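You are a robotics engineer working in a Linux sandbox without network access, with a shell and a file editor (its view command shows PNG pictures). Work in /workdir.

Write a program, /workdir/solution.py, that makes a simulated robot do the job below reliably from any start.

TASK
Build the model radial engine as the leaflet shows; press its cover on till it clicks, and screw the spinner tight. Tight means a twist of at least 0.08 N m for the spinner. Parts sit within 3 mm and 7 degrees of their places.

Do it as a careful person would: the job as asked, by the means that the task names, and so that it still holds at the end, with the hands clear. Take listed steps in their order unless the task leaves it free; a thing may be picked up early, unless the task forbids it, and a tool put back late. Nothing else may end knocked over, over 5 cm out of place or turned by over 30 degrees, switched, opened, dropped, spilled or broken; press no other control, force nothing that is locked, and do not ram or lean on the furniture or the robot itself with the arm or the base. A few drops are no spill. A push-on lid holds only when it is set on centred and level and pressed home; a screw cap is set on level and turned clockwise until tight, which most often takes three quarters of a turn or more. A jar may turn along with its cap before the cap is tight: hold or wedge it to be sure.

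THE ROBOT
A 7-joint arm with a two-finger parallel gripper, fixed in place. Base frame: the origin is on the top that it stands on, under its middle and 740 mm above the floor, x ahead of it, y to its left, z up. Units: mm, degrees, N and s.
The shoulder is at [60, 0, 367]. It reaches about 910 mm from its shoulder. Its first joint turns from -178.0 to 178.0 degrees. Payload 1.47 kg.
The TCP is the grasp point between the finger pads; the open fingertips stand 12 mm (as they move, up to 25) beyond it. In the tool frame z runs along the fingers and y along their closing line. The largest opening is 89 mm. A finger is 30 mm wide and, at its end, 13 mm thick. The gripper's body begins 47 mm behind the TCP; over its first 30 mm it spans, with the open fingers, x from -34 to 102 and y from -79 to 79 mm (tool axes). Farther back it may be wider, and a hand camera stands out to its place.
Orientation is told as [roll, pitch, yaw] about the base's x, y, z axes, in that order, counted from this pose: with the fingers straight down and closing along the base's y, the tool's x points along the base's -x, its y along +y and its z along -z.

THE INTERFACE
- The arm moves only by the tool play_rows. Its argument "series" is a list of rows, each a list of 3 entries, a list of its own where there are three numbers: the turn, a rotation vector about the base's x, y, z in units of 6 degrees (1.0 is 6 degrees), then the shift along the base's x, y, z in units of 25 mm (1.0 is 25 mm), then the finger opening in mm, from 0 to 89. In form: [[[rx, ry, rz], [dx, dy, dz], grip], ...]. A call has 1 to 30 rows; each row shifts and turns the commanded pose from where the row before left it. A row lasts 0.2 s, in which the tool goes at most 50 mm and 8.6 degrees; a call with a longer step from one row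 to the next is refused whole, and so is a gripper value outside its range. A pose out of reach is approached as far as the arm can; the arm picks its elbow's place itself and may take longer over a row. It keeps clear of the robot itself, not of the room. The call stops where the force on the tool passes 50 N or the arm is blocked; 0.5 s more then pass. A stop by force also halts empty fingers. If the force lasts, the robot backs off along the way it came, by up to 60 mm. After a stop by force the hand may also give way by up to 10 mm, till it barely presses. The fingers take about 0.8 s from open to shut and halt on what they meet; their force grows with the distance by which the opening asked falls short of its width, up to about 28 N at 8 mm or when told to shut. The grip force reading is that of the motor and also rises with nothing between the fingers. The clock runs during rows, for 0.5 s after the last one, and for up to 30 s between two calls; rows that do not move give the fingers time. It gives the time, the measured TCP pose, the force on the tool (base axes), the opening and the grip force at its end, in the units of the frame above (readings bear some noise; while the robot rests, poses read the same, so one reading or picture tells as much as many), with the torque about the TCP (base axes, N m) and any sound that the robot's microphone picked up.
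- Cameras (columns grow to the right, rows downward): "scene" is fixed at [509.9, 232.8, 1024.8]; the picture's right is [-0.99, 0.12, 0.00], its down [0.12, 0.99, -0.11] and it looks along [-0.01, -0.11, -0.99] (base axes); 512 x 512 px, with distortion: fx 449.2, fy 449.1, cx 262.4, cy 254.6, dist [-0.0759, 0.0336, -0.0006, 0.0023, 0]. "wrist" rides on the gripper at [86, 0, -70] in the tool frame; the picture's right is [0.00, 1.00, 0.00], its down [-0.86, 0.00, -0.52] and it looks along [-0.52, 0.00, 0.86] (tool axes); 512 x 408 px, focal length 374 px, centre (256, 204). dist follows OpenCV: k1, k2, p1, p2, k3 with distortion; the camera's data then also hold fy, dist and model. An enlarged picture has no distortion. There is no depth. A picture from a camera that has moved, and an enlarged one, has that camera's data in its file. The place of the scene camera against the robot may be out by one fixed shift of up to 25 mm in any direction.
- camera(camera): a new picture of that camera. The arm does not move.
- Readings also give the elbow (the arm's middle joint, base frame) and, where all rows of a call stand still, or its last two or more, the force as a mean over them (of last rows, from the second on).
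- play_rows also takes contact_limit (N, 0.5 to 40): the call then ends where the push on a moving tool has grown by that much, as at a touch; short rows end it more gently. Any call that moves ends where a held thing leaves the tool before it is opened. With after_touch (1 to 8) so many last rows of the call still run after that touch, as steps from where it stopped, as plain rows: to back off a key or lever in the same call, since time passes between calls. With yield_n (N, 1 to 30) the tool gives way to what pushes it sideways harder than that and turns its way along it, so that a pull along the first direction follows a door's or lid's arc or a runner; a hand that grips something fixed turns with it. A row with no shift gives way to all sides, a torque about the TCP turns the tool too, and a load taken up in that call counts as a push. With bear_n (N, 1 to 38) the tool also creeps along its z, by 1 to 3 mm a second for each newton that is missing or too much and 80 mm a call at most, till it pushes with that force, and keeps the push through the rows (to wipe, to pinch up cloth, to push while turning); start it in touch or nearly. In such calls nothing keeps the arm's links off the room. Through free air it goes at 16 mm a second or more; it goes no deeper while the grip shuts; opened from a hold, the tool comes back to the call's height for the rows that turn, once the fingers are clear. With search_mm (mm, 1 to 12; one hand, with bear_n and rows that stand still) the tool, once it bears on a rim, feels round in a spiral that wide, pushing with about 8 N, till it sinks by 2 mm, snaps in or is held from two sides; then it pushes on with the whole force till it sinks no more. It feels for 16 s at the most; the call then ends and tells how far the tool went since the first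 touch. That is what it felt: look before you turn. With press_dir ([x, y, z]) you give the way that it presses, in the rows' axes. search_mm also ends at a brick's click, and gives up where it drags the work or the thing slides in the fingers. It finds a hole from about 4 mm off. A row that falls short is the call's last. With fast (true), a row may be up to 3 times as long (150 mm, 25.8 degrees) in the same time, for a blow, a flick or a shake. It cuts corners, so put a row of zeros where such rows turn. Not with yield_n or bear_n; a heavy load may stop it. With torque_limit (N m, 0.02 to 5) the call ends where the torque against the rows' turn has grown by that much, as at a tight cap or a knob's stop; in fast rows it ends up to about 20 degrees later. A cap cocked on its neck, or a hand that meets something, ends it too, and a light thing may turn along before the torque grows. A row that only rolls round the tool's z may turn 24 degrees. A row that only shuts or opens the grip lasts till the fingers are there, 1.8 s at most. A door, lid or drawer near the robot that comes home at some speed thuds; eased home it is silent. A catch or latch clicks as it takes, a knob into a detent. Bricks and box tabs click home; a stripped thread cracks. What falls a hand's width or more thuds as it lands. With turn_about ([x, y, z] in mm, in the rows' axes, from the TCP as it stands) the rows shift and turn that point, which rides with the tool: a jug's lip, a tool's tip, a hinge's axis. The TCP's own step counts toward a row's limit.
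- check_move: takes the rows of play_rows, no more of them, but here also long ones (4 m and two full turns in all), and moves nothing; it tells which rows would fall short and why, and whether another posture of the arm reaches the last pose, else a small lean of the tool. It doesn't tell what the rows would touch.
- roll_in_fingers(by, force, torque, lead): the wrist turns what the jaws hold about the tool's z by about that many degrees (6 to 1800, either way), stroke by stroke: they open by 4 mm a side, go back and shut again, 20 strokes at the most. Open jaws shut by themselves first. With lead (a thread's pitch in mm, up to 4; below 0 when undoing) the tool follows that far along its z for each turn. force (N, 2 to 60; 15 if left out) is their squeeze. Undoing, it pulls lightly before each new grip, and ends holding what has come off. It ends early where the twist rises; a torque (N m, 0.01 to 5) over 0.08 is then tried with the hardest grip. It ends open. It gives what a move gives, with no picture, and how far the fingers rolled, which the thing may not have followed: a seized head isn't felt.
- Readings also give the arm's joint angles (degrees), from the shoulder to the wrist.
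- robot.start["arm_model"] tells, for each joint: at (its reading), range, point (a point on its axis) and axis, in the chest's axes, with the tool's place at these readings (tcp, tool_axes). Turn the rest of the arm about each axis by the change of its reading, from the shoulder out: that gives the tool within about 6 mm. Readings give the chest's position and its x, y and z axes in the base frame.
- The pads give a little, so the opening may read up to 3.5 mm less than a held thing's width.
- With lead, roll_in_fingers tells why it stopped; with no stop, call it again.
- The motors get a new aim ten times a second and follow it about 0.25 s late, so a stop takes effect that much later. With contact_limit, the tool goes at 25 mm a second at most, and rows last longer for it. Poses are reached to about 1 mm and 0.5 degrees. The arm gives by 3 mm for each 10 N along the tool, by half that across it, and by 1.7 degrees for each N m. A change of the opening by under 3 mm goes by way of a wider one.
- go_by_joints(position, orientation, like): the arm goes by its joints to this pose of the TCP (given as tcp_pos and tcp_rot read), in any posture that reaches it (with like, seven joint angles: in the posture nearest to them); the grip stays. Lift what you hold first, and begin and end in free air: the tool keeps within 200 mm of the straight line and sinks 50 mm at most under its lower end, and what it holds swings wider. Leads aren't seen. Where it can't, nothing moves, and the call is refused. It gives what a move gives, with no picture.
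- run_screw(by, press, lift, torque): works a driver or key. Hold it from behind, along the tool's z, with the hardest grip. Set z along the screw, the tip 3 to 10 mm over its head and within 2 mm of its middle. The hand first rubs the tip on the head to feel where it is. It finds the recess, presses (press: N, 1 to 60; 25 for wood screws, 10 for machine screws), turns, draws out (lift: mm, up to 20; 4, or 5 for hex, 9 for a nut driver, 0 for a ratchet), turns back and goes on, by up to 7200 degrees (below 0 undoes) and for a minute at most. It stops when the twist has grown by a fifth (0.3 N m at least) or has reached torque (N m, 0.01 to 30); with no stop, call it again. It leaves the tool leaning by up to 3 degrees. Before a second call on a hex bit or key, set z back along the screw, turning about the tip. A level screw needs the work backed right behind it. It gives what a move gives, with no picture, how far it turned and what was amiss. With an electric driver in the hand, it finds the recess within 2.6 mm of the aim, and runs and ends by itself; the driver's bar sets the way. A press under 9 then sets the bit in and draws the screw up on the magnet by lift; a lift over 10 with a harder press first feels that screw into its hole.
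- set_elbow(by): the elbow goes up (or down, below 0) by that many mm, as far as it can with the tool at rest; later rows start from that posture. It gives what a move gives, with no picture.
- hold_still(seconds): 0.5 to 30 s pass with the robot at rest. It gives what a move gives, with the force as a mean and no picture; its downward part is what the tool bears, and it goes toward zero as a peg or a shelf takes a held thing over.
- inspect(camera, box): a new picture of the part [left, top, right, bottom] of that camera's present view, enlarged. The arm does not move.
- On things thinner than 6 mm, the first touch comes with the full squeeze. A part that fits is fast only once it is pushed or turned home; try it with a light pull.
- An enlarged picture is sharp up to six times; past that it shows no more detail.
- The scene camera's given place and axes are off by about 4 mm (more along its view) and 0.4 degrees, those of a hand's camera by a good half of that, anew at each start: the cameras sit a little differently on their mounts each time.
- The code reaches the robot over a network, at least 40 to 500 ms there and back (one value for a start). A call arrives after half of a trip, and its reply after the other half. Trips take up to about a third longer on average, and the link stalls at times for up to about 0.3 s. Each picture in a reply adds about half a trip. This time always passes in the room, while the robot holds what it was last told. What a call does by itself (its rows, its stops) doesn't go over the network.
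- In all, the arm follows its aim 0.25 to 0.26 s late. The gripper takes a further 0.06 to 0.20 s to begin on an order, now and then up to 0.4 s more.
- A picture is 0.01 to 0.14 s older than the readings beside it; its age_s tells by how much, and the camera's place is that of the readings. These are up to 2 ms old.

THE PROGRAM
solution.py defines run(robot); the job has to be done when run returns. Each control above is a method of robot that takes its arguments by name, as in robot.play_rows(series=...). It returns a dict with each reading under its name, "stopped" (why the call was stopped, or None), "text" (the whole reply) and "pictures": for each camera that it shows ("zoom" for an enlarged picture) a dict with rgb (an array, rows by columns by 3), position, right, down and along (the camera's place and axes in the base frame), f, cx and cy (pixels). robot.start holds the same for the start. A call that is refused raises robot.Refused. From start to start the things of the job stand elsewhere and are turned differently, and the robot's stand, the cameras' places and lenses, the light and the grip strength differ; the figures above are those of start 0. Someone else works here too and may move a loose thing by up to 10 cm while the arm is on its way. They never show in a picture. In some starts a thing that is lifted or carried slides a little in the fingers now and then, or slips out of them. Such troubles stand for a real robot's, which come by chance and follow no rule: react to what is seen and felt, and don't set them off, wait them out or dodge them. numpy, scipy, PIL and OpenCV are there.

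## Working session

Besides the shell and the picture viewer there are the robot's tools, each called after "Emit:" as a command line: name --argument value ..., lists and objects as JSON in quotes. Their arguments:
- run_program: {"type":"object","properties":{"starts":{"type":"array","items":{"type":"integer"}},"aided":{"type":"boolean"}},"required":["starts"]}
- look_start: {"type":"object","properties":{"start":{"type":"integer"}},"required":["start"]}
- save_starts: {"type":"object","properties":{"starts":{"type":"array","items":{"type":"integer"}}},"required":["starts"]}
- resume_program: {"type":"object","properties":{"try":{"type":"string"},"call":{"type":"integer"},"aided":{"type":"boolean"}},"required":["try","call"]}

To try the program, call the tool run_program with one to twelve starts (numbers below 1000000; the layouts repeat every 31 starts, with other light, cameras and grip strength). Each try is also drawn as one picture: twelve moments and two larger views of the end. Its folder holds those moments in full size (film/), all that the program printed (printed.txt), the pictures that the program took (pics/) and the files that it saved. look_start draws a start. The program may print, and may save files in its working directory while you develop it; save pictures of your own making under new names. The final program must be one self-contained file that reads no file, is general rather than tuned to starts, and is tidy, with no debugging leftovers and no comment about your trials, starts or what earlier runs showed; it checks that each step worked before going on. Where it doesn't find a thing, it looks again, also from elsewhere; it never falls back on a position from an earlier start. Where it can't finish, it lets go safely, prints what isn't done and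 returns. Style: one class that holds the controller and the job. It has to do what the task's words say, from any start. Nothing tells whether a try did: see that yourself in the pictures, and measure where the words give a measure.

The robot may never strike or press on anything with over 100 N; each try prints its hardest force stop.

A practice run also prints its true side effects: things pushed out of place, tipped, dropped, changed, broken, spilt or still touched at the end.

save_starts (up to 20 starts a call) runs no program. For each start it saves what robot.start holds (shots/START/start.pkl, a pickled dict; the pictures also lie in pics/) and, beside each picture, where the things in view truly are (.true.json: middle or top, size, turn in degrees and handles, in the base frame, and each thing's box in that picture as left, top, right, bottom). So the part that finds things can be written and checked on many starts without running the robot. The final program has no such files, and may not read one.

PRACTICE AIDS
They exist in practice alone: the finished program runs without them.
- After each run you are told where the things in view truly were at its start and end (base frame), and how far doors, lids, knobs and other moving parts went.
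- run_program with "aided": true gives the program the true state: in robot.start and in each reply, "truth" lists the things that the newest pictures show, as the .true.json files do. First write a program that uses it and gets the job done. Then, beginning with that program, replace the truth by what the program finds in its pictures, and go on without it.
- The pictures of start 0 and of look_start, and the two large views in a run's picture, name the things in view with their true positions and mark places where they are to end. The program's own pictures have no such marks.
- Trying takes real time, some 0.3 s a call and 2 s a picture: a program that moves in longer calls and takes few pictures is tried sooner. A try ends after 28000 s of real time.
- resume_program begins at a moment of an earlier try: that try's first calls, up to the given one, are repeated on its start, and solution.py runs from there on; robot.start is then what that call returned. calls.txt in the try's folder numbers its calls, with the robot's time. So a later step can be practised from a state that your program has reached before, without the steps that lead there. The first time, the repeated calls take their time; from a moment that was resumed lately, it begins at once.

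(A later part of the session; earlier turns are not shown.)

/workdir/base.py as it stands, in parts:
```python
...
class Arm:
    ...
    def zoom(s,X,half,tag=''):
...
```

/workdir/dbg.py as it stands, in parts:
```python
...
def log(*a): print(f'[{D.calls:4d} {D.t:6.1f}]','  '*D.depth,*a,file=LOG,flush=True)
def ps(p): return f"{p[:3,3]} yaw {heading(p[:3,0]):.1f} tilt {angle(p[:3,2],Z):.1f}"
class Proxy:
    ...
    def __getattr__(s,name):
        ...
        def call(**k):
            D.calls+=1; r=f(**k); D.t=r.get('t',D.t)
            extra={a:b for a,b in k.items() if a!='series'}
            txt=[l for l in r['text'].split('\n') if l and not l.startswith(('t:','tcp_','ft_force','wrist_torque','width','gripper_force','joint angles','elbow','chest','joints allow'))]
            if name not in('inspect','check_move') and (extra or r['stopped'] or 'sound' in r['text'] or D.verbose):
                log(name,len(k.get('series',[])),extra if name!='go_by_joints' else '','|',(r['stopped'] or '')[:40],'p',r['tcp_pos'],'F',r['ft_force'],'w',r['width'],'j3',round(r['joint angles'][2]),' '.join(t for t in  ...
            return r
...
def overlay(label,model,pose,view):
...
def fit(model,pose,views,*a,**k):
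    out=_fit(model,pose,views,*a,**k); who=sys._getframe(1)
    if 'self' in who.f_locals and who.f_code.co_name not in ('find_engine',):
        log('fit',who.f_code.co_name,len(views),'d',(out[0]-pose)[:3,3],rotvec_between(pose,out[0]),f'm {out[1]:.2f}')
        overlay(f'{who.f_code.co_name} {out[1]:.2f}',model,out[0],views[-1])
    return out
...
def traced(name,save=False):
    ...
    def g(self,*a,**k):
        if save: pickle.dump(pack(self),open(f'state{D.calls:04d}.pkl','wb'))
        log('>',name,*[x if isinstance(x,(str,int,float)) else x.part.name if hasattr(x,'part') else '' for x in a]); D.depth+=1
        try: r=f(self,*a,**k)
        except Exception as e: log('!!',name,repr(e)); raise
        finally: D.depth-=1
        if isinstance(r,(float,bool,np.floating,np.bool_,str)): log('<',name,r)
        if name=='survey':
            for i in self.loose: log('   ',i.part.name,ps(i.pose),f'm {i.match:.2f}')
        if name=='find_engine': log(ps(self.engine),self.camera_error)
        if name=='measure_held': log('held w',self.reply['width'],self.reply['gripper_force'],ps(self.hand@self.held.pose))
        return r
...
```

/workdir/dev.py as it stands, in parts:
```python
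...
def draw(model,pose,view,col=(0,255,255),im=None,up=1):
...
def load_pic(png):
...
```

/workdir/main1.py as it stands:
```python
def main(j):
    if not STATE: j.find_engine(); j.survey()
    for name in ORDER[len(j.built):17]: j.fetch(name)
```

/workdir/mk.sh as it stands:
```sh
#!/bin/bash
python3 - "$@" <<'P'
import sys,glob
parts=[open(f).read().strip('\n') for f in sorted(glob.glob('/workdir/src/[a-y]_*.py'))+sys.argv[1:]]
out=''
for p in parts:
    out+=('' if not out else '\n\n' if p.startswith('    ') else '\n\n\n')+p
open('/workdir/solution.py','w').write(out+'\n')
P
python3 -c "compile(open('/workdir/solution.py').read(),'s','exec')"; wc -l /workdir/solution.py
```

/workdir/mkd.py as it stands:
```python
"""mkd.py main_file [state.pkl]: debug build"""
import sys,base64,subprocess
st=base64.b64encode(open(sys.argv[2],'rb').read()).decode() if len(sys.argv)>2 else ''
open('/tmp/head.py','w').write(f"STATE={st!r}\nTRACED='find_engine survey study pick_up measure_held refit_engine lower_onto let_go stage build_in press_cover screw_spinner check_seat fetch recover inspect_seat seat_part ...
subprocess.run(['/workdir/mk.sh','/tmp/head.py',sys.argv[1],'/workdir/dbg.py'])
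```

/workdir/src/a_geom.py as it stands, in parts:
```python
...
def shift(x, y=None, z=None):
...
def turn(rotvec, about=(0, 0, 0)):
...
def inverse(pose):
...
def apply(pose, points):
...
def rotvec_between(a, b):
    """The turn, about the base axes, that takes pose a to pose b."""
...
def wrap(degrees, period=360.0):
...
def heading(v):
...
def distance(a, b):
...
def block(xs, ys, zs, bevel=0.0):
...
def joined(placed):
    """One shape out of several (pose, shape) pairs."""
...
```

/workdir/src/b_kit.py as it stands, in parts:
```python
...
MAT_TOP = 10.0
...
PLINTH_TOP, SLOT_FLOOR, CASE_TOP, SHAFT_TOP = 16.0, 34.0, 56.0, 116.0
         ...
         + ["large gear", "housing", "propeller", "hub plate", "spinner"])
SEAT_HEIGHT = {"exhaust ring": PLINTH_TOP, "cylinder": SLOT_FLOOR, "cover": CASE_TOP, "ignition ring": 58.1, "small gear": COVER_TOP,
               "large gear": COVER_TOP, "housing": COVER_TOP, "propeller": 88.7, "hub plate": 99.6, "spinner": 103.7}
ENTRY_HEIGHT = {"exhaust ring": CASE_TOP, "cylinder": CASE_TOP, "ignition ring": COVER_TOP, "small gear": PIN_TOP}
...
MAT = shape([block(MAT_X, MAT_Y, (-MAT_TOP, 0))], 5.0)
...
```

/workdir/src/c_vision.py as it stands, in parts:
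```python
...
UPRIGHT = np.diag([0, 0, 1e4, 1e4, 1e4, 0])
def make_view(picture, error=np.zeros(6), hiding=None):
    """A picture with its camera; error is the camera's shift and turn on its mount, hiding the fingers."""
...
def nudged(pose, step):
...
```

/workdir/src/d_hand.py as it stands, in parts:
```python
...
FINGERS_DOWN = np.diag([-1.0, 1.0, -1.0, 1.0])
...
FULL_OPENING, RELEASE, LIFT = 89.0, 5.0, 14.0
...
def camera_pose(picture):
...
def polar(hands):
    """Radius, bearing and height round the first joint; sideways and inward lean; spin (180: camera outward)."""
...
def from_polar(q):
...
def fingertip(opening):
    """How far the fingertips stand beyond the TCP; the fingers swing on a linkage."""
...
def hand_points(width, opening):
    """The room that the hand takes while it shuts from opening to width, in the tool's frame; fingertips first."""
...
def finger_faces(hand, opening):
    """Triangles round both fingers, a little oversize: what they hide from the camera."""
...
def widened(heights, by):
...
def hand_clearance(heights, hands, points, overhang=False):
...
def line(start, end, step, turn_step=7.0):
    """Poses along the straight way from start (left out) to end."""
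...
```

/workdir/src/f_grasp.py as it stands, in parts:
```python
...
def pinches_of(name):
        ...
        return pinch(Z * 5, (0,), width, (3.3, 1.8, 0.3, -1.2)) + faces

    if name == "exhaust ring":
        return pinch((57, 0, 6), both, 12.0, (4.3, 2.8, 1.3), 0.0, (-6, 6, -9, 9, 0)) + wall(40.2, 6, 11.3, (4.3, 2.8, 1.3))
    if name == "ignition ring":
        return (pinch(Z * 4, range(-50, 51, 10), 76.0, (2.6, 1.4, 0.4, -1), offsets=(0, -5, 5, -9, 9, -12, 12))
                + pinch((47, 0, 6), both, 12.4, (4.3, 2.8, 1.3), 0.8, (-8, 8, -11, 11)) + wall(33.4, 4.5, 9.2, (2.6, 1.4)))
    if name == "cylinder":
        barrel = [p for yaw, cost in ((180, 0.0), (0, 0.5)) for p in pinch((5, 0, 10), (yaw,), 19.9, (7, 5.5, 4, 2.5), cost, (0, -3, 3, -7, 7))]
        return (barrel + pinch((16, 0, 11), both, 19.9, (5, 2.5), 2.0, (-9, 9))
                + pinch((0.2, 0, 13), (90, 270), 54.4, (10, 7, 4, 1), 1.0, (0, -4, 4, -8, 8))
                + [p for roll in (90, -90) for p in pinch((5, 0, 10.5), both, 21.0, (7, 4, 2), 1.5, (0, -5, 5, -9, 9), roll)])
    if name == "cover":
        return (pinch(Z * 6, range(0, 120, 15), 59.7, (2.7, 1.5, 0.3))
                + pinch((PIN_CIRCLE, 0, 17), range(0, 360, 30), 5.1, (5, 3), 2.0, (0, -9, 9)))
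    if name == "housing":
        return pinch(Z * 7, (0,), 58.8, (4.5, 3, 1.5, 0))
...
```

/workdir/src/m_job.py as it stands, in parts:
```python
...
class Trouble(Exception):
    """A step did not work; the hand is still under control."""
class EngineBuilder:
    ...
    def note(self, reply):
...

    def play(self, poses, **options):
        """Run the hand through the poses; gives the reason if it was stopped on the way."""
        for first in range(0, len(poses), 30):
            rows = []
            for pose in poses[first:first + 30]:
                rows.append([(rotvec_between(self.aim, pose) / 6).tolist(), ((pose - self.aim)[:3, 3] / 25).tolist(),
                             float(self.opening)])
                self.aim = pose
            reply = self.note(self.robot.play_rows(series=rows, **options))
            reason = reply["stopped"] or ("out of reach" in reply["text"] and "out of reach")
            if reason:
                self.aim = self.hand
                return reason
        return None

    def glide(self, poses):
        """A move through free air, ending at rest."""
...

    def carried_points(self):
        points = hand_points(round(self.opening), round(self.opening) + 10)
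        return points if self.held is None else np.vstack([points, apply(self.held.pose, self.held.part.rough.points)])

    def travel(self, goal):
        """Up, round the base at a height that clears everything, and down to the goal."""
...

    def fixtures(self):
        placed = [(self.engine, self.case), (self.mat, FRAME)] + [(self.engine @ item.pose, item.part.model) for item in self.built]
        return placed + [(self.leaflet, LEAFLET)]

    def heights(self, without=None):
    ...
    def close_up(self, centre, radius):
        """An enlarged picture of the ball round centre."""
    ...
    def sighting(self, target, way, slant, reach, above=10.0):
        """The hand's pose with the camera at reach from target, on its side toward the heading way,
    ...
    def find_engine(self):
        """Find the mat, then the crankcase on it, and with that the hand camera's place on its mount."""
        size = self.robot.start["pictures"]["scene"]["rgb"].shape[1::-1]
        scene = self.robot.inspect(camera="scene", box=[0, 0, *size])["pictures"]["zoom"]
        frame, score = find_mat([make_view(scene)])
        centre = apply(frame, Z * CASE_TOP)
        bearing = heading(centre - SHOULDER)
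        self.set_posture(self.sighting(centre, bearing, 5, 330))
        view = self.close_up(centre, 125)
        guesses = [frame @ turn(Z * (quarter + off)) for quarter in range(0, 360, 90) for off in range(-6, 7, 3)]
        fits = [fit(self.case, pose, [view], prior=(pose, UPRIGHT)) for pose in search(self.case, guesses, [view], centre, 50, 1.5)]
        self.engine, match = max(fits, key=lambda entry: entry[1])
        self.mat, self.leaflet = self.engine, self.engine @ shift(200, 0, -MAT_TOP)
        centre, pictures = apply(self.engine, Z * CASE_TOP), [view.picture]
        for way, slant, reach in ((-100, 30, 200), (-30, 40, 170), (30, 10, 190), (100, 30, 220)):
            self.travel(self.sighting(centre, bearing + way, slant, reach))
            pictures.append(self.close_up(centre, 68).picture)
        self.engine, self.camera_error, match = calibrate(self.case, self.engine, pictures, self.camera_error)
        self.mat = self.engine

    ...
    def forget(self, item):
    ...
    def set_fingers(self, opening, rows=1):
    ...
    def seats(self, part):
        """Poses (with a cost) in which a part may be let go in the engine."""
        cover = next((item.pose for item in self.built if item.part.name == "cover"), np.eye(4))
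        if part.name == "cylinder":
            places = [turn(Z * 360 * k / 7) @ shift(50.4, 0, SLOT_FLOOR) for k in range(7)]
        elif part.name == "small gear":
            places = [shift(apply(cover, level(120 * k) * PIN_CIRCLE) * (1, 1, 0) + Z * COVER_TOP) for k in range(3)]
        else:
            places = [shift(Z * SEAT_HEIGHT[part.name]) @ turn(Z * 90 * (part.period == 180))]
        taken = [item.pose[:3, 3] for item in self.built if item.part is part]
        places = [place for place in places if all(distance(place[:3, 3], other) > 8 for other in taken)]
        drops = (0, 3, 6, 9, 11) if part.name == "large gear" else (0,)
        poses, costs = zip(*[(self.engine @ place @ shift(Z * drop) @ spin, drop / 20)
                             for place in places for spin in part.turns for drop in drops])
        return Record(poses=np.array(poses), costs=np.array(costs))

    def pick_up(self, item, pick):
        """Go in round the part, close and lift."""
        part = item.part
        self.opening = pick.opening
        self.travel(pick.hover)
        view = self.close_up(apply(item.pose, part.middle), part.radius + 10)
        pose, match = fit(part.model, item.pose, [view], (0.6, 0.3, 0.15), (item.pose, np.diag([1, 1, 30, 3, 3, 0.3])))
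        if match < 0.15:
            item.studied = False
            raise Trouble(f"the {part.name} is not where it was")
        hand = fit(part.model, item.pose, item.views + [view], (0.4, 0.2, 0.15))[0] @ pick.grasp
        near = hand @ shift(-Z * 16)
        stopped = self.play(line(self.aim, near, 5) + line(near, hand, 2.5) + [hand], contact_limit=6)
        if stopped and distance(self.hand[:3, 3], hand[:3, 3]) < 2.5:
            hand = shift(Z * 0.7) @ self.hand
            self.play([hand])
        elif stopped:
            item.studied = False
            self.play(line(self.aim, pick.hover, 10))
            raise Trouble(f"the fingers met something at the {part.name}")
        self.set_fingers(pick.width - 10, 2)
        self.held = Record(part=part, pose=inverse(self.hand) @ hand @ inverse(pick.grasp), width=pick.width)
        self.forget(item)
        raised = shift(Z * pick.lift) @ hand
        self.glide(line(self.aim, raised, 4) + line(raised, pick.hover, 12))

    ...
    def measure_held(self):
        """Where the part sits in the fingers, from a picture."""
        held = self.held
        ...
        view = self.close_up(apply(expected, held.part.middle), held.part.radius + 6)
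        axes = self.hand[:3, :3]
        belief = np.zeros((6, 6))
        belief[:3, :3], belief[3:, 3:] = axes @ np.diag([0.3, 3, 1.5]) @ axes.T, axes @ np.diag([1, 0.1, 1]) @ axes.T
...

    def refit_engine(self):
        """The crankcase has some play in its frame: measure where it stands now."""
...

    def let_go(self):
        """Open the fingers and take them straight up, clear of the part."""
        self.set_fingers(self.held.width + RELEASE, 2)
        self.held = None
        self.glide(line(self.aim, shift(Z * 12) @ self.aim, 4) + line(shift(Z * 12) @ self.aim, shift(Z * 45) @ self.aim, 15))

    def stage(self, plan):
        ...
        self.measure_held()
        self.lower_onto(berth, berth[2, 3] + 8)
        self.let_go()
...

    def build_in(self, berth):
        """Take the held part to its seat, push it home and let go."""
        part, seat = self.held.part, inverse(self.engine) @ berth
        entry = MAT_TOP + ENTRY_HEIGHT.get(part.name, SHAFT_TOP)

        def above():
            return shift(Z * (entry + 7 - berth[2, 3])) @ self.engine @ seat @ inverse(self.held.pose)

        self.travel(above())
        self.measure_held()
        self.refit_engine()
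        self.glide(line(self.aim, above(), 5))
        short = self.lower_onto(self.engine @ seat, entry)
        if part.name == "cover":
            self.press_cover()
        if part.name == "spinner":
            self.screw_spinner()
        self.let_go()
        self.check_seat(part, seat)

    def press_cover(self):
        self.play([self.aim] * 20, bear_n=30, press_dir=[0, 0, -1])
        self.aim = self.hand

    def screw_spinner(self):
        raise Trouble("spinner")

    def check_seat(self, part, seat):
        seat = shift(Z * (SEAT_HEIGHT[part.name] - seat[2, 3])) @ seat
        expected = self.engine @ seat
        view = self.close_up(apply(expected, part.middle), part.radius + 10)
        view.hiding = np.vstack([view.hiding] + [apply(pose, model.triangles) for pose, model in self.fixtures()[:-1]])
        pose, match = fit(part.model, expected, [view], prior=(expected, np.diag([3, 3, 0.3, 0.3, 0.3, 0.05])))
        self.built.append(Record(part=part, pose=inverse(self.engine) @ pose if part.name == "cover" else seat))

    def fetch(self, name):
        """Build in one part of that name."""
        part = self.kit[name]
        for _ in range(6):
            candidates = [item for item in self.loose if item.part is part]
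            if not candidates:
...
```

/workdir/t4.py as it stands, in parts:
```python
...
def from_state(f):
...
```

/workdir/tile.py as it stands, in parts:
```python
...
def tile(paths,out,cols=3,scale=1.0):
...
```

```bash
cd /workdir
python3 - <<'E'
s=open('/workdir/src/b_kit.py').read()
s=s.replace('"cylinder": SLOT_FLOOR, "cover"','"cylinder": 35.1, "cover"')
open('/workdir/src/b_kit.py','w').write(s)
s=open('/workdir/src/f_grasp.py').read()
s=s.replace("((180, 0.0), (0, 0.5))","((0, 0.0), (180, 0.4))")
open('/workdir/src/f_grasp.py','w').write(s)
s=open('/workdir/src/m_job.py').read()
s=s.replace("shift(50.4, 0, SLOT_FLOOR)","shift(50.4, 0, SEAT_HEIGHT[part.name])")
s=s.replace('''    def carried_points(self):''','''    def steer(self, goal):
        """A short move that is corrected until the hand really stands at the goal."""
        for _ in range(3):
            self.glide(line(self.aim, goal, 5))
            if distance(self.hand[:3, 3], goal[:3, 3]) < 0.7:
                break

    def carried_points(self):''')
s=s.replace('''        self.held = Record(part=part, pose=inverse(self.hand) @ hand @ inverse(pick.grasp), width=pick.width)
''','''        self.held = Record(part=part, pose=inverse(pick.grasp), width=pick.width)
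''')
a=s.index('    def refit_engine'); b=s.index('    def let_go')
s=s[:a]+'''    def refit_engine(self, view):
        """The crankcase has some play in its frame: measure where it stands now."""
        rigid = [(np.eye(4), self.case)] + [(item.pose, item.part.model) for item in self.built if item.part.name == "cover"]
        covering = [apply(self.engine @ item.pose, item.part.model.triangles) for item in self.built if item.part.name != "cover"]
        if self.held is not None:
            covering.append(apply(self.hand @ self.held.pose, self.held.part.model.triangles))
        view = Record(**{**vars(view), "hiding": np.vstack([view.hiding] + covering)})
        belief = (self.engine, UPRIGHT + np.diag([2, 2, 0, 0, 0, 2]))
        self.engine, match = fit(joined(rigid), self.engine, [view], (0.8, 0.4, 0.2, 0.15), belief)
        return match

    def lower_onto(self, target, entry, force):
        """Lower the held part, slowly where it enters (at that height) and arrives; gives how far it stopped short."""
        def hand(height):
            return shift(Z * (height - target[2, 3])) @ target @ inverse(self.held.pose)

        levels = [max(entry - 7, target[2, 3] + 3), target[2, 3] + 3, target[2, 3] - 1.0]
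        poses = [self.aim]
        for height, step in zip(levels, (1.5, 4, 1.5)):
            poses += line(poses[-1], hand(height), step)
        self.play(poses[1:], contact_limit=force)
        return (self.hand @ self.held.pose)[2, 3] - target[2, 3]

'''+s[b:]
s=s.replace("self.lower_onto(berth, berth[2, 3] + 8)","self.lower_onto(berth, berth[2, 3] + 8, 4)")
s=s.replace('''        self.set_fingers(self.held.width + RELEASE, 2)
        self.held = None
''','''        self.play([self.hand])
        self.set_fingers(self.held.width + RELEASE, 2)
        self.held = None
''')
a=s.index('    def build_in'); b=s.index('    def fetch')
s=s[:a]+'''    def build_in(self, berth):
        """Take the held part to its seat, push it home and let go."""
        part, seat = self.held.part, inverse(self.engine) @ berth
        entry = MAT_TOP + ENTRY_HEIGHT.get(part.name, SHAFT_TOP)

        def above(gap):
            return shift(Z * (entry + gap - berth[2, 3])) @ self.engine @ seat @ inverse(self.held.pose)

        self.travel(above(9))
        for attempt in range(3):
            self.measure_held()
            self.refit_engine(self.close_up(apply(self.engine, Z * 60), 62))
            self.steer(above(4))
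            short = self.lower_onto(self.engine @ seat, entry, 12)
            if short < (9 if part.name in ("cover", "spinner") else 1.5):
                break
            self.glide(line(self.aim, above(9), 4))
        else:
            raise Trouble(f"the {part.name} does not go in")
        if part.name == "cover":
            self.press_cover()
        if part.name == "spinner":
            self.screw_spinner()
        self.let_go()
        self.check_seat(part, seat)

    def press_cover(self):
        for _ in range(12):
            self.play([shift(-Z * 1.0) @ self.aim], contact_limit=40)
            if "click" in self.reply["text"]:
                break

    def screw_spinner(self):
        raise Trouble("spinner")

    def check_seat(self, part, seat):
        """Look at a part that was just let go in the engine."""
        seat = shift(Z * (SEAT_HEIGHT[part.name] - seat[2, 3])) @ seat
        item = Record(part=part, pose=seat)
        self.built.append(item)
        middle = apply(self.engine @ seat, part.middle)
        centre = (middle + apply(self.engine, Z * 60)) / 2
        self.opening = FULL_OPENING
        self.travel(self.sighting(centre, heading(self.aim[:3, 0]), 30, max(185, 2.6 * part.radius), 2))
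        self.refit_engine(self.close_up(apply(self.engine, Z * 50), 66))
        view = self.close_up(middle, part.radius + 12)
        others = [(self.engine, self.case)] + [(self.engine @ other.pose, other.part.model) for other in self.built[:-1]]
        view.hiding = np.vstack([view.hiding] + [apply(pose, model.triangles) for pose, model in others])
        guesses = [shift(Z * rise) @ self.engine @ seat for rise in (0, 3, 6, 9)]
        pose, match = max((fit(part.model, guess, [view], prior=(guess, np.diag([10, 10, 0.1, 0.3, 0.3, 0.05]))) for guess in guesses),
                          key=lambda entry: entry[1])
        if part.name == "cover":
            item.pose = turn(Z * heading((inverse(self.engine) @ pose)[:3, 0])) @ shift(seat[:3, 3])
        self.seen = inverse(self.engine @ seat) @ pose, match

'''+s[b:]
open('/workdir/src/m_job.py','w').write(s)
s=open('/workdir/dbg.py').read()
s=s.replace("'j3',round(r['joint angles'][2])","'j',np.round(r['joint angles']).astype(int)")
s=s.replace("if 'self' in who.f_locals and who.f_code.co_name not in ('find_engine',):","if who.f_code.co_name=='<genexpr>': D.fits.append((model,out,views[-1]))\n    elif 'self' in who.f_locals and who.f_code.co_name not in ('find_engine',):")
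s=s.replace("        if name=='survey':","""        if name=='check_seat' and D.fits:
            m,o,v=max(D.fits,key=lambda e:e[1][1]); overlay(f'seat {o[1]:.2f}',m,o[0],v); log('SEAT',ps(self.seen[0]),[round(e[1][1],2) for e in D.fits]); D.fits.clear()
        if name=='survey':""")
open('/workdir/dbg.py','w').write(s)
E
cat > lg.sh <<'E'
#!/bin/bash
# compact log view
grep -v '> \(let_go\|measure_held\|refit\|study\|lower\|check\|pick_up\|build_in\)\|< \(study\|refit\)' $(ls -d /workdir/runs/$1* | head -1)/log.txt | sed 's/  */ /g; s/play_rows//; s/.contact_limit.: /cl/; s/stopped in row \([0-9]*\): the force on the tool/STOP\1/; s/\[ /[/g; s/ \]/]/g' | cut -c1-${2:-230}
E
chmod +x lg.sh; python3 mkd.py main1.py runs/010_start0/state0021.pkl
```

```text
1440 /workdir/solution.py
```

Emit:
resume_program --try "010_start0" --call 21

```text
start 0: the program ran to its end; ended at 98 s after 26 calls; force stops 0; side effects: eng exhaust is still touched; picture: runs/014_start0/film.png
truly, at the start (base frame, mm): exhaust ring middle [774.0, -77.0, 16.0], turned 169.0 degrees; finned cylinder middle [486.0, 175.0, 21.0], turned 170.0 degrees; finned cylinder middle [243.0, -38.0, 21.0], turned 33.0 degrees; finned cylinder middle [454.0, 235.0, 11.0], turned 164.0 degrees; finned cylinder middle [354.0, 166.0, 21.0], turned 123.0 degrees; finned cylinder middle [365.0, 10.0, 21.0], turned -29.0 degrees; finned cylinder middle [330.0, 72.0, 21.0], turned 167.0 degrees; finned cylinder middle [274.0, 170.0, 21.0], turned 166.0 degrees; ignition ring middle [594.0, 207.0, 16.0], turned -167.0 degrees; large gear middle [653.0, -113.0, 15.0], turned -135.0 degrees; small gear middle [407.0, 184.0, 15.0], turned 51.0 degrees; small gear middle [437.0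, 132.0, 15.0], turned 147.0 degrees; small gear middle [673.0, -68.0, 15.0], turned -165.0 degrees; gear housing middle [683.0, 111.0, 22.0], turned 90.0 degrees; propeller middle [330.0, -87.0, 16.0], turned 180.0 degrees; hub plate middle [526.0, -65.0, 19.0], turned 180.0 degrees
truly, at the end (base frame, mm): exhaust ring middle [518.0, 69.0, 76.0], turned 180.0 degrees; finned cylinder middle [486.0, 175.0, 21.0], turned 170.0 degrees; finned cylinder middle [243.0, -38.0, 21.0], turned 33.0 degrees; finned cylinder middle [454.0, 235.0, 11.0], turned 164.0 degrees; finned cylinder middle [354.0, 166.0, 21.0], turned 123.0 degrees; finned cylinder middle [365.0, 10.0, 21.0], turned -29.0 degrees; finned cylinder middle [330.0, 72.0, 21.0], turned 167.0 degrees; finned cylinder middle [274.0, 170.0, 21.0], turned 166.0 degrees; ignition ring middle [594.0, 207.0, 16.0], turned -167.0 degrees; large gear middle [653.0, -113.0, 15.0], turned -135.0 degrees; small gear middle [407.0, 184.0, 15.0], turned 51.0 degrees; small gear middle [437.0, 132.0, 15.0], turned 147.0 degrees; small gear middle [673.0, -68.0, 15.0], turned -165.0 degrees; gear housing middle [683.0, 111.0, 22.0], turned 90.0 degrees; propeller middle [330.0, -87.0, 16.0], turned -180.0 degrees; hub plate middle [526.0, -65.0, 19.0], turned -180.0 degrees
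  File "solution.py", line 1281, in build_in
    raise Trouble(f"the {part.name} does not go in")
<run_path>.Trouble: the exhaust ring does not go in

built 0 robot t 98.0 real 103 calls 47
```

```bash
cd /workdir; ./lg.sh 014 | head -40; cd runs/014*; python3 ../../tile.py ../../pics/a.png 3 0.8 ov003[2-9]* ov004*
```

```text
[21 40.4] > fetch exhaust ring
[25 49.7] locate exhaust ring [773.39 -77.27 10.06] yaw 168.8 tilt 0.4 m 0.60 off [-0.58 0.32 0.37] sunk 0.28
[25 49.7] plan exhaust ring final cost 0.4 (0.3) w12.0 o11 [655. -6. 37. 0. -0. 175.] [402. 10. 53. -0. 0. 170.] tcp in part [63. 0. 26.94] cam [-1. 0. 0.] t0.8
[27 53.7] fit pick_up 1 d [0.04 0.16 -0.02] [-0.21 0.03 0.05] m 0.66
[27 53.7] fit pick_up 3 d [0.01 0.04 -0.02] [0.1 -0.04 -0.02] m 0.60
[28 58.2]  17 {cl6} | p [712.6, -66.6, 35.6] F [0.6, -0.4, 0.6] w 23.3 j [-19 62 20 73 -24 48 17] 
[32 66.3] fit measure_held 1 d [-1.09 -0.05 0.88] [-0.36 2.4 0.25] m 0.57
[32 66.3] held w 13.9 27.7 [517.36 70.5 75.25] yaw -179.8 tilt 2.3
[33 66.3] fit refit_engine 1 d [0.05 0.09 -0.] [-0. -0. 0.03] m 0.45
[35 73.3]  19 {cl12} | STOP19 p [457.1, 68.8, 51.3] F [-1.0, 0.3, 1.4] w 13.9 j [-16 27 19 141 -38 14 39] 
[35 73.3] < lower_onto 2.0779435403419058
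[37 76.5] fit measure_held 1 d [0.34 0.46 0.03] [0.13 -0. 0.35] m 0.57
[37 76.5] held w 13.9 28.3 [518.86 70.14 75.56] yaw -180.0 tilt 0.3
[38 76.5] fit refit_engine 1 d [0. 0.13 0.] [-0. -0. -0.02] m 0.45
[40 83.3]  19 {cl12} | p [457.7, 70.3, 51.3] F [-2.0, 0.3, 9.8] w 13.9 j [-15 27 19 141 -38 13 39] 
[40 83.3] < lower_onto 2.1118070039527836
[42 86.8] fit measure_held 1 d [0.09 -0.1 -1.8] [-0.17 2.27 0.07] m 0.58
[42 86.8] held w 13.9 27.7 [519.23 70.61 71.38] yaw -179.7 tilt 2.4
[43 86.8] fit refit_engine 1 d [-0.47 -0.14 0.] [-0. -0. -0.04] m 0.45
[46 94.5]  19 {cl12} | p [454.9, 70.7, 51.2] F [-0.2, 1.4, 7.7] w 13.9 j [-11 26 14 143 -41 9 42] 
[46 94.5] < lower_onto 3.0097239130503652
[47 98.0] !! build_in Trouble('the exhaust ring does not go in')
[47 98.0] !! fetch Trouble('the exhaust ring does not go in')
[47 98.0] Traceback (most recent call last):
 File "solution.py", line 1438, in run
 try: main(j)
 ~~~~^^^
 File "solution.py", line 1354, in main
 for name in ORDER[len(j.built):17]: j.fetch(name)
 ~~~~~~~^^^^^^
 File "solution.py", line 1420, in g
 try: r=f(self,*a,**k)
 ~^^^^^^^^^^^^^
 File "solution.py", line 1335, in fetch
 self.build_in(plan.berth)
 ~~~~~~~~~~~~~^^^^^^^^^^^^
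 File "solution.py", line 1420, in g
 try: r=f(self,*a,**k)
 ~^^^^^^^^^^^^^
 File "solution.py", line 1281, in build_in
```

View /workdir/pics/a.png

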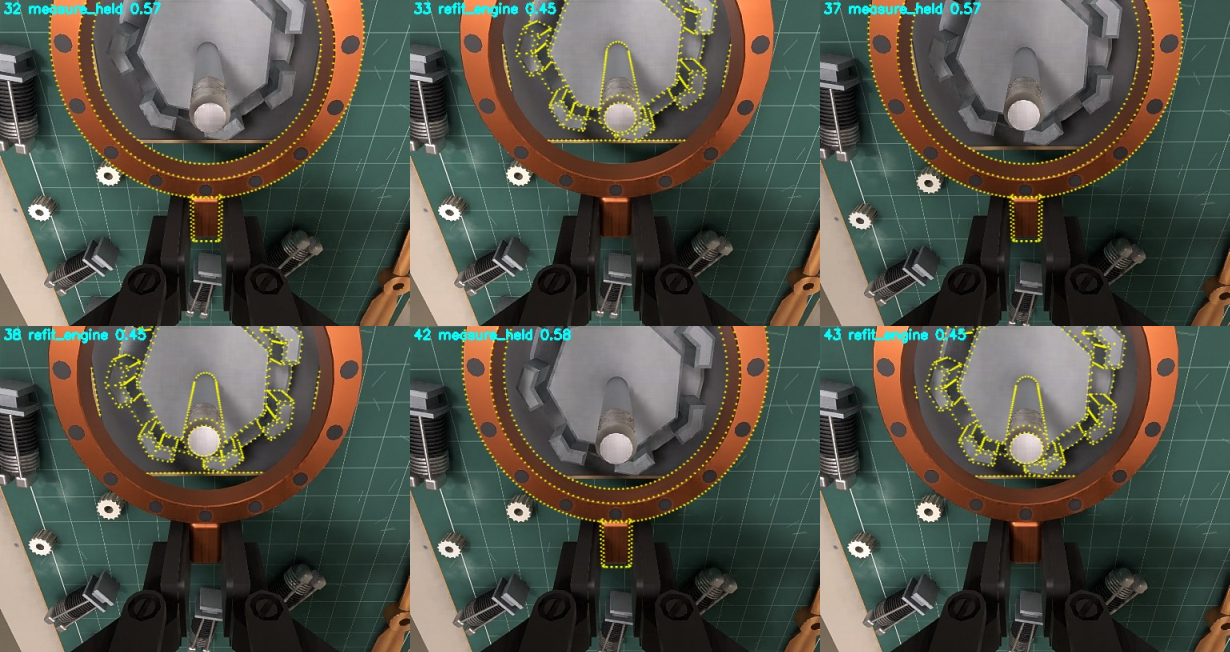

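```bash
cd /workdir; ls runs/014_start0/pics | grep zoom.png | tail -12 | tr '\n' ' '; cat > /tmp/a.py <<'E'
import sys; sys.path.insert(0,'/workdir')
from t4 import *
j=from_state(sorted(glob.glob('runs/014_start0/state*'))[-1]); part=j.kit['exhaust ring']
fs=sorted(glob.glob('runs/014_start0/pics/*zoom.png'))
p=load_pic(fs[-6]); print({k:v for k,v in p.items() if k!='rgb'})
hand=camera_pose(p)@inverse(j.mount); print(ps(hand))
v=make_view(p,j.camera_error,finger_faces(hand,13.9))
e=shift(Z*1.3)@hand@j.held.pose
ims=[draw(part.model,e,v,up=2)]
for pr in (np.zeros((6,6)),np.diag([0,0,1e4,0,0,0]),np.diag([0,0,1e4,1e4,1e4,0])):
    q,m=fit(part.model,e,[v],(1.2,.6,.3,.15,.1),prior=(e,pr)); print((q-e)[:3,3],rotvec_between(e,q),m, 'lug',apply(q,(57,0,6))-apply(e,(57,0,6)))
    if len(ims)<2: ims.append(draw(part.model,q,v,up=2))
tile(ims,'pics/a.png',2,0.9)
E
python3 /tmp/a.py
```

```text
028_zoom.png 031_zoom.png 033_zoom.png 036_zoom.png 043_zoom.png 044_zoom.png 049_zoom.png 050_zoom.png 056_zoom.png 057_zoom.png {'position': array([540.4,  70.9, 171.3]), 'right': array([-0., -1.,  0.]), 'down': array([-0.86,  0.  ,  0.52]), 'along': array([-0.52, -0.  , -0.86]), 'f': 373.7, 'cx': 256.0, 'cy': 204.0, 'age_s': 0.028}
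[453.84  70.45 101.05] yaw 0.01 tilt 179.80
[-1.01 -0.07  0.01] [ 0.35 -2.01 -0.32] 0.5594581442241015 lug [-1.19  0.22 -1.98]
[-1.01 -0.07  0.  ] [ 0.36 -1.96 -0.32] 0.5641294012500511 lug [-1.18  0.22 -1.95]
[-0.17  0.01 -0.  ] [0. 0. 0.] 0.5198105993312752 lug [-0.17  0.   -0.  ]
```

View /workdir/pics/a.png

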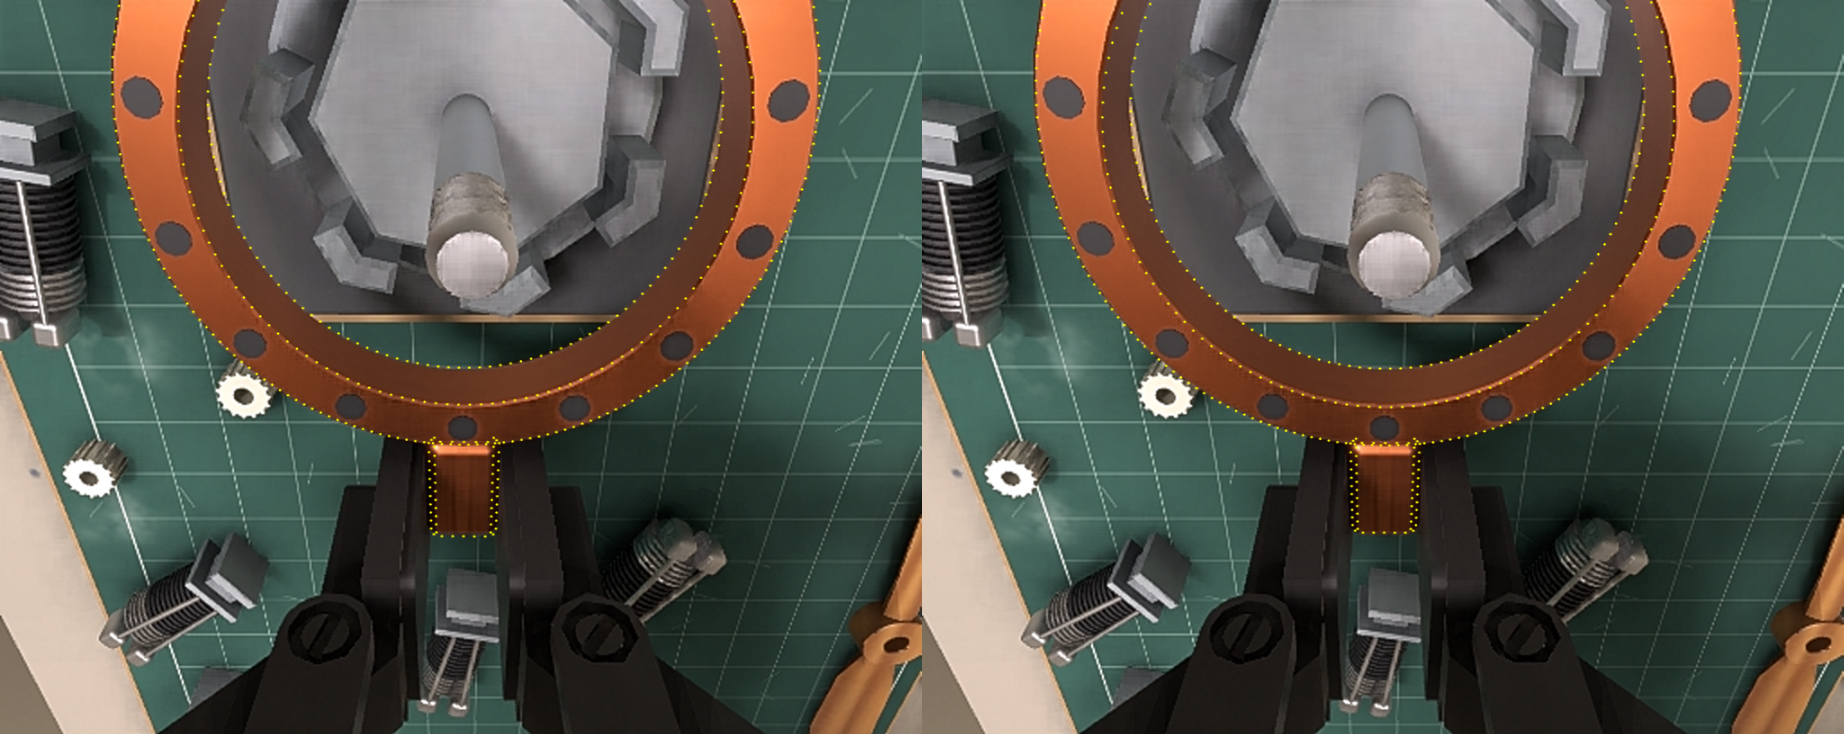

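```bash
cd /workdir && python3 - <<'E'
s=open('/workdir/src/m_job.py').read()
a=s.index('    def play(self'); b=s.index('    def fixtures')
s=s[:a]+'''    def rows_through(self, poses):
        return [[(rotvec_between(a, b) / 6).tolist(), ((b - a)[:3, 3] / 25).tolist(), float(self.opening)]
                for a, b in zip([self.aim] + poses, poses)]

    def play(self, poses, **options):
        """Run the hand through the poses; gives the reason if it was stopped on the way."""
        for first in range(0, len(poses), 30):
            batch = poses[first:first + 30]
            reply = self.note(self.robot.play_rows(series=self.rows_through(batch), **options))
            reason = reply["stopped"] or ("out of reach" in reply["text"] and "out of reach")
            self.aim = self.hand if reason else batch[-1]
            if reason:
                return reason
        return None

    def glide(self, poses, **options):
        """A move through free air, ending at rest, where the arm's standing error is taken into account."""
        reason = self.play(poses + poses[-1:], **options)
        if reason:
            raise Trouble(f"the arm was stopped ({reason})")
        self.aim = nudged(self.aim, 0.75 * np.r_[(self.hand - self.aim)[:3, 3], rotvec_between(self.aim, self.hand)])

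    def steer(self, goal):
        """A short move that is corrected until the hand really stands at the goal."""
        for _ in range(3):
            self.glide(line(self.aim, goal, 5))
            if distance(self.hand[:3, 3], goal[:3, 3]) < 0.8:
                break

    def carried_points(self):
        points = hand_points(round(self.opening), round(min(self.opening + 10, FULL_OPENING)))
        return points if self.held is None else np.vstack([points, apply(self.held.pose, self.held.part.rough.points)])

    def route(self, goal):
        """Up, round the base at a height that clears everything, and down to the goal."""
        start, end = polar(self.aim), polar(goal)
        end[1] = start[1] + wrap(end[1] - start[1])
        way = np.linspace(start, end, 25)
        if distance(self.aim[:2, 3], goal[:2, 3]) > 8 or np.linalg.norm(rotvec_between(self.aim, goal)) > 8:
            room = hand_clearance(widened(self.heights(), 8), np.array([from_polar(q) for q in way]), self.carried_points())
            way[:, 2] = np.maximum(way[:, 2], (way[:, 2] + 25 - room).max())
        stations = np.vstack([start, way, end])
        corners = [from_polar(q) for q in stations]
        marks = np.cumsum([0] + [max(distance(a[:3, 3], b[:3, 3]) / 36, np.linalg.norm(rotvec_between(a, b)) / 7.5) + 1e-6
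                                 for a, b in zip(corners, corners[1:])])
        stops = np.r_[np.linspace(0, marks[-1], int(marks[-1]) + 2)[1:], max(marks[-1] - 0.2, 0.8 * marks[-1])]
        return [from_polar([np.interp(stop, marks, column) for column in stations.T]) for stop in np.sort(stops)]

    def in_reach(self, poses):
        chosen = [poses[k] for k in np.unique(np.linspace(0, len(poses) - 1, 30).round().astype(int))]
        return "fall short" not in self.robot.check_move(series=self.rows_through(chosen))["text"]

    def travel(self, goal, then=()):
        """Go to a goal from which the arm can also go on to the poses in then."""
        route = self.route(goal)
        if not self.in_reach(route + list(then)):
            if max(abs(self.reply["joint angles"][2]), abs(self.reply["joint angles"][4])) > 12:
                self.set_posture(goal)
                route = self.route(goal)
            if not self.in_reach(route + list(then)):
                raise Trouble("a pose is out of reach")
        self.glide(route)

    def set_posture(self, goal):
        """Go by the joints to a place high over the goal, so that the elbow ends up on top and the wrist untwisted."""
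        def high_over(pose):
            radius, bearing, *_, spin = polar(pose)
            return np.array([np.clip(radius, 360, 520), bearing, 340, 0, 0, spin])

        self.play(line(self.aim, shift(Z * np.clip(260 - self.aim[2, 3], 0, 70)) @ self.aim, 30))
        self.glide(line(self.aim, from_polar(high_over(self.aim)), 30))
        place = high_over(goal)
        pose = from_polar(place)
        orientation = Rotation.from_matrix((pose @ FINGERS_DOWN)[:3, :3]).as_euler("xyz", degrees=True)
        self.note(self.robot.go_by_joints(position=pose[:3, 3].tolist(), orientation=orientation.tolist(),
                                          like=[place[1], -10, 0, 125, 0, 55, 180 - place[5]]))
        self.aim = pose

'''+s[b:]
s=s.replace('''        self.set_posture(self.sighting(centre, bearing, 5, 330))
''','''        self.mat, self.engine, self.leaflet = frame, frame, frame @ shift(200, 0, -MAT_TOP)
        overhead = self.sighting(centre, bearing, 5, 330)
        self.set_posture(overhead)
        self.glide(line(self.aim, overhead, 30))
''')
s=s.replace("        self.travel(pick.hover)\n","        self.travel(pick.hover, [pick.hand] * 3)\n")
a=s.index('        near = hand @ shift(-Z * 16)'); b=s.index('        self.forget(item)\n        raised')
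s=s[:a]+'''        near = hand @ shift(-Z * 22)
        self.glide(line(self.aim, near, 5), contact_limit=6)
        stopped = self.play(line(self.aim, hand @ shift(-Z * 6), 4) + line(hand @ shift(-Z * 6), hand, 2) + [hand], contact_limit=6)
        if stopped and distance(self.hand[:3, 3], hand[:3, 3]) < 2.5:
            self.play([shift(Z * 0.7) @ self.hand])
        elif stopped:
            item.studied = False
            self.play(line(self.aim, pick.hover, 10))
            raise Trouble(f"the fingers met something at the {part.name}")
        self.set_fingers(pick.width - 10, 2)
        slide = apply(inverse(self.hand), hand[:3, 3]) * (1, 0, 1)
        self.held = Record(part=part, pose=shift(slide) @ inverse(pick.grasp), width=pick.width)
'''+s[b:]
a=s.index('        axes = self.hand[:3, :3]\n'); b=s.index('    def refit_engine')
s=s[:a]+'''        lever = apply(self.hand, Z * (fingertip(held.width) - 5)) - expected[:3, 3]
        to_pads = np.kron(np.eye(2), self.hand[:3, :3].T) @ np.block([[np.eye(3), np.radians(np.cross(np.eye(3), lever).T)],
                                                                      [np.zeros((3, 3)), np.eye(3)]])
        firm, slid = (fit(held.part.model, expected, [view], sigmas, (expected, to_pads.T @ np.diag(belief) @ to_pads))
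                      for sigmas, belief in (((0.8, 0.4, 0.2, 0.15), (1, 3, 100, 30, 30, 1)),
                                             ((2.5, 1.5, 0.8, 0.4, 0.2, 0.15), (0.2, 3, 0.5, 3, 0.05, 1))))
        pose, held.match = slid if slid[1] > 1.12 * firm[1] else firm
        held.pose = inverse(self.hand) @ pose

'''+s[b:]
s=s.replace('else 1.5):','else 3):')
s=s.replace("self.travel(above(9))","self.travel(above(9), [berth @ inverse(self.held.pose)] * 3)")
open('/workdir/src/m_job.py','w').write(s)
s=open('/workdir/dbg.py').read()
s=s.replace("if who.f_code.co_name=='<genexpr>': D.fits.append((model,out,views[-1]))","if who.f_code.co_name=='<genexpr>': D.fits.append((model,out,views[-1],pose))")
s=s.replace("m,o,v=max(D.fits","m,o,v,_=max(D.fits")
s=s.replace("        if name=='measure_held': log(","""        if name=='measure_held' and D.fits:
            for m,o,v,p in D.fits: log('hfit',(o[0]-p)[:3,3],rotvec_between(p,o[0]),f'{o[1]:.2f}')
            overlay(f'held {self.held.match:.2f}',m,self.hand@self.held.pose,v); D.fits.clear()
        if 0: log(""")
s=s.replace("            if name not in('inspect','check_move') and (","            if name=='check_move' and 'short' in r['text']: log('check',r['text'][:200])\n            if name not in('inspect','check_move') and (")
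s=s.replace("(extra or r['stopped']","((extra and extra!={'contact_limit':6}) or r['stopped']")
s=s.replace("D.t=r.get('t',D.t)","D.t=r.get('t') or D.t")
s=s.replace("        if name=='find_engine':","        if name=='pick_up': log('picked w',self.reply['width'],np.round(self.reply['joint angles']).astype(int))\n        if name=='find_engine':")
open('/workdir/dbg.py','w').write(s)
E
python3 mkd.py main1.py runs/010_start0/state0021.pkl
```

```text
1471 /workdir/solution.py
```

Emit:
resume_program --try "010_start0" --call 21

```text
start 0: the program ran to its end; ended at 173 s after 88 calls; force stops 0; side effects: eng cyl2 is still touched; picture: runs/015_start0/film.png
truly, at the start (base frame, mm): exhaust ring middle [774.0, -77.0, 16.0], turned 169.0 degrees; finned cylinder middle [486.0, 175.0, 21.0], turned 170.0 degrees; finned cylinder middle [243.0, -38.0, 21.0], turned 33.0 degrees; finned cylinder middle [454.0, 235.0, 11.0], turned 164.0 degrees; finned cylinder middle [354.0, 166.0, 21.0], turned 123.0 degrees; finned cylinder middle [365.0, 10.0, 21.0], turned -29.0 degrees; finned cylinder middle [330.0, 72.0, 21.0], turned 167.0 degrees; finned cylinder middle [274.0, 170.0, 21.0], turned 166.0 degrees; ignition ring middle [594.0, 207.0, 16.0], turned -167.0 degrees; large gear middle [653.0, -113.0, 15.0], turned -135.0 degrees; small gear middle [407.0, 184.0, 15.0], turned 51.0 degrees; small gear middle [437.0, 132.0, 15.0], turned 147.0 degrees; small gear middle [673.0, -68.0, 15.0], turned -165.0 degrees; gear housing middle [683.0, 111.0, 22.0], turned 90.0 degrees; propeller middle [330.0, -87.0, 16.0], turned 180.0 degrees; hub plate middle [526.0, -65.0, 19.0], turned 180.0 degrees
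truly, at the end (base frame, mm): exhaust ring middle [521.0, 71.0, 32.0], turned -180.0 degrees; finned cylinder middle [471.0, 82.0, 56.0], turned 167.0 degrees; finned cylinder middle [243.0, -38.0, 21.0], turned 33.0 degrees; finned cylinder middle [481.0, 39.0, 86.0], turned -142.0 degrees; finned cylinder middle [354.0, 166.0, 21.0], turned 123.0 degrees; finned cylinder middle [365.0, 10.0, 21.0], turned -29.0 degrees; finned cylinder middle [330.0, 72.0, 21.0], turned 167.0 degrees; finned cylinder middle [274.0, 170.0, 21.0], turned 166.0 degrees; ignition ring middle [594.0, 207.0, 16.0], turned -167.0 degrees; large gear middle [653.0, -113.0, 15.0], turned -135.0 degrees; small gear middle [407.0, 184.0, 15.0], turned 52.0 degrees; small gear middle [437.0, 132.0, 15.0], turned 147.0 degrees; small gear middle [673.0, -68.0, 15.0], turned -164.0 degrees; gear housing middle [683.0, 111.0, 22.0], turned 90.0 degrees; propeller middle [330.0, -87.0, 16.0], turned 180.0 degrees; hub plate middle [526.0, -65.0, 19.0], turned 180.0 degrees
^^^
  File "solution.py", line 1307, in build_in
    raise Trouble(f"the {part.name} does not go in")
<run_path>.Trouble: the cylinder does not go in

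built 2 robot t 173.1 real 177 calls 109
```

```bash
cd /workdir; ./lg.sh 015 200 | grep -v '^ \|pick_up' | tail -52; cd runs/015*; python3 ../../tile.py ../../pics/a.png 4 0.75 $(ls ov* | grep -v study | tail -16)
```

```text
[21 40.4] > fetch exhaust ring
[27 47.7] locate exhaust ring [773.44 -77.29 9.99] yaw 168.8 tilt 0.5 m 0.60 off [-0.54 0.31 0.3] sunk 0.41
[27 47.7] plan exhaust ring final cost 0.4 (0.3) w12.0 o11 [655. -6. 37. 0. -0. 175.] [402. 10. 53. -0. 0. 170.] tcp in part [63. 0. 26.94] cam [-1. 0. 0.] t1.0
[34 61.0] picked w 14.1 [-21 55 22 76 -23 52 18]
[37 65.1] hfit [0.8 0.01 0.11] [-0.01 -0.08 0.07] 0.53
[37 65.1] hfit [0.38 -0. 0.27] [0.04 -1.32 0.07] 0.55
[38 65.1] fit refit_engine 1 d [-0.02 0.27 -0.] [-0. -0. -0.] m 0.44
[42 74.1]  19 {cl12} | p [457.7, 70.2, 51.5] F [-1.8, -2.4, 5.8] w 14.1 j [-18 27 22 140 -34 17 35] 
[42 74.1] < lower_onto -0.38861855109387733
[48 81.5] fit refit_engine 1 d [0.02 0.04 0.] [-0. -0. -0.] m 0.51
[49 81.5] SEAT [-0.53 -0.33 -0.3] yaw -0.7 tilt 0.9 [0.55, 0.55, 0.55, 0.28]
[49 81.5] > fetch cylinder
[55 90.2] locate cylinder [485.88 175.06 10.11] yaw 170.0 tilt 0.3 m 0.38 off [-0.47 0.09 1.49] sunk 0.05
[55 90.2] plan cylinder final cost 0.2 (0.1) w19.9 o11 [456. 23. 39. 0. 0. 147.] [414. 12. 73. -0. -0. 156.] tcp in part [5. 0. 28.4] cam [-1. 0. 0.] t2.5
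[62 106.0] picked w 19.9 [4 24 17 131 -14 27 43]
[65 108.9] hfit [-0.61 0.37 0.] [-0.01 -0.04 0.05] 0.37
[65 108.9] hfit [-0.25 0.28 0.27] [-0.19 -0.37 0.03] 0.38
[66 108.9] fit refit_engine 1 d [-0.1 0.13 0.] [-0. -0. 0.05] m 0.55
[70 116.8]  14 {cl12} | p [465.1, 82.7, 73.6] F [0.4, -1.8, 4.8] w 19.9 j [-3 22 12 140 -14 18 35] 
[70 116.8] < lower_onto 0.7867894263684008
[76 123.9] fit refit_engine 1 d [0.21 -0.34 0.] [-0. -0. -0.01] m 0.52
[77 123.9] SEAT [0.01 -0.03 0.17] yaw 0.5 tilt 1.7 [0.27, 0.27, 0.23, 0.22]
[77 123.9] > fetch cylinder
[83 132.2] locate cylinder [454.07 235.07 0.13] yaw 164.0 tilt 0.1 m 0.36 off [-0.41 0.49 0.47] sunk -0.11
[83 132.2] plan cylinder final cost 1.8 (1.6) w19.9 o6 [451. 32. 29. -0. 0. 132.] [412. 4. 74. -0. -0. 214.] tcp in part [12. 0. 28.4] cam [-1. 0. 0.] t1.5
[90 147.8] picked w 20.0 [8 25 22 132 -22 26 64]
[93 151.8] hfit [-0.33 0.16 -0.01] [-0.01 0.01 0.77] 0.40
[93 151.8] hfit [-0.71 -0.11 -0.44] [-0.19 0.34 0.76] 0.40
[94 151.8] fit refit_engine 1 d [-0.29 0.01 0.] [0. -0. -0.06] m 0.51
[97 157.7]  14 {cl12} | STOP10 p [472.9, 30.9, 89.6] F [-0.4, -0.3, 0.0] w 20.0 j [-19 20 20 140 -18 22 -20] 
[97 157.7] < lower_onto 15.866436178572819
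[99 159.5] hfit [-0.89 -0.57 0.02] [0.03 -0.04 0.03] 0.36
[99 159.5] hfit [-0.14 0. 0.4] [0.93 -1.28 0.07] 0.39
[100 159.5] fit refit_engine 1 d [-0.18 -0.06 0.] [0. -0. -0.02] m 0.50
[103 165.3]  14 {cl12} | STOP11 p [472.0, 31.6, 88.5] F [-1.6, -0.3, 1.2] w 20.0 j [-18 20 20 140 -18 22 -20] 
[103 165.3] < lower_onto 14.783622072414673
[105 167.1] hfit [0.17 0.01 0.] [0.01 -0.02 -0.06] 0.37
[105 167.1] hfit [0.91 0.56 0.17] [0.86 -1.16 0.02] 0.40
[106 167.1] fit refit_engine 1 d [0.36 0.19 0.] [0. -0. 0.02] m 0.49
[108 171.6]  14 {cl12} | STOP9 p [472.3, 32.4, 92.9] F [-0.9, -0.6, 0.5] w 20.0 j [-18 19 20 140 -18 23 -21] 
[108 171.6] < lower_onto 19.14088545715424
[109 173.1] !! build_in Trouble('the cylinder does not go in')
[109 173.1] !! fetch Trouble('the cylinder does not go in')
[109 173.1] Traceback (most recent call last):
<run_path>.Trouble: the cylinder does not go in
```

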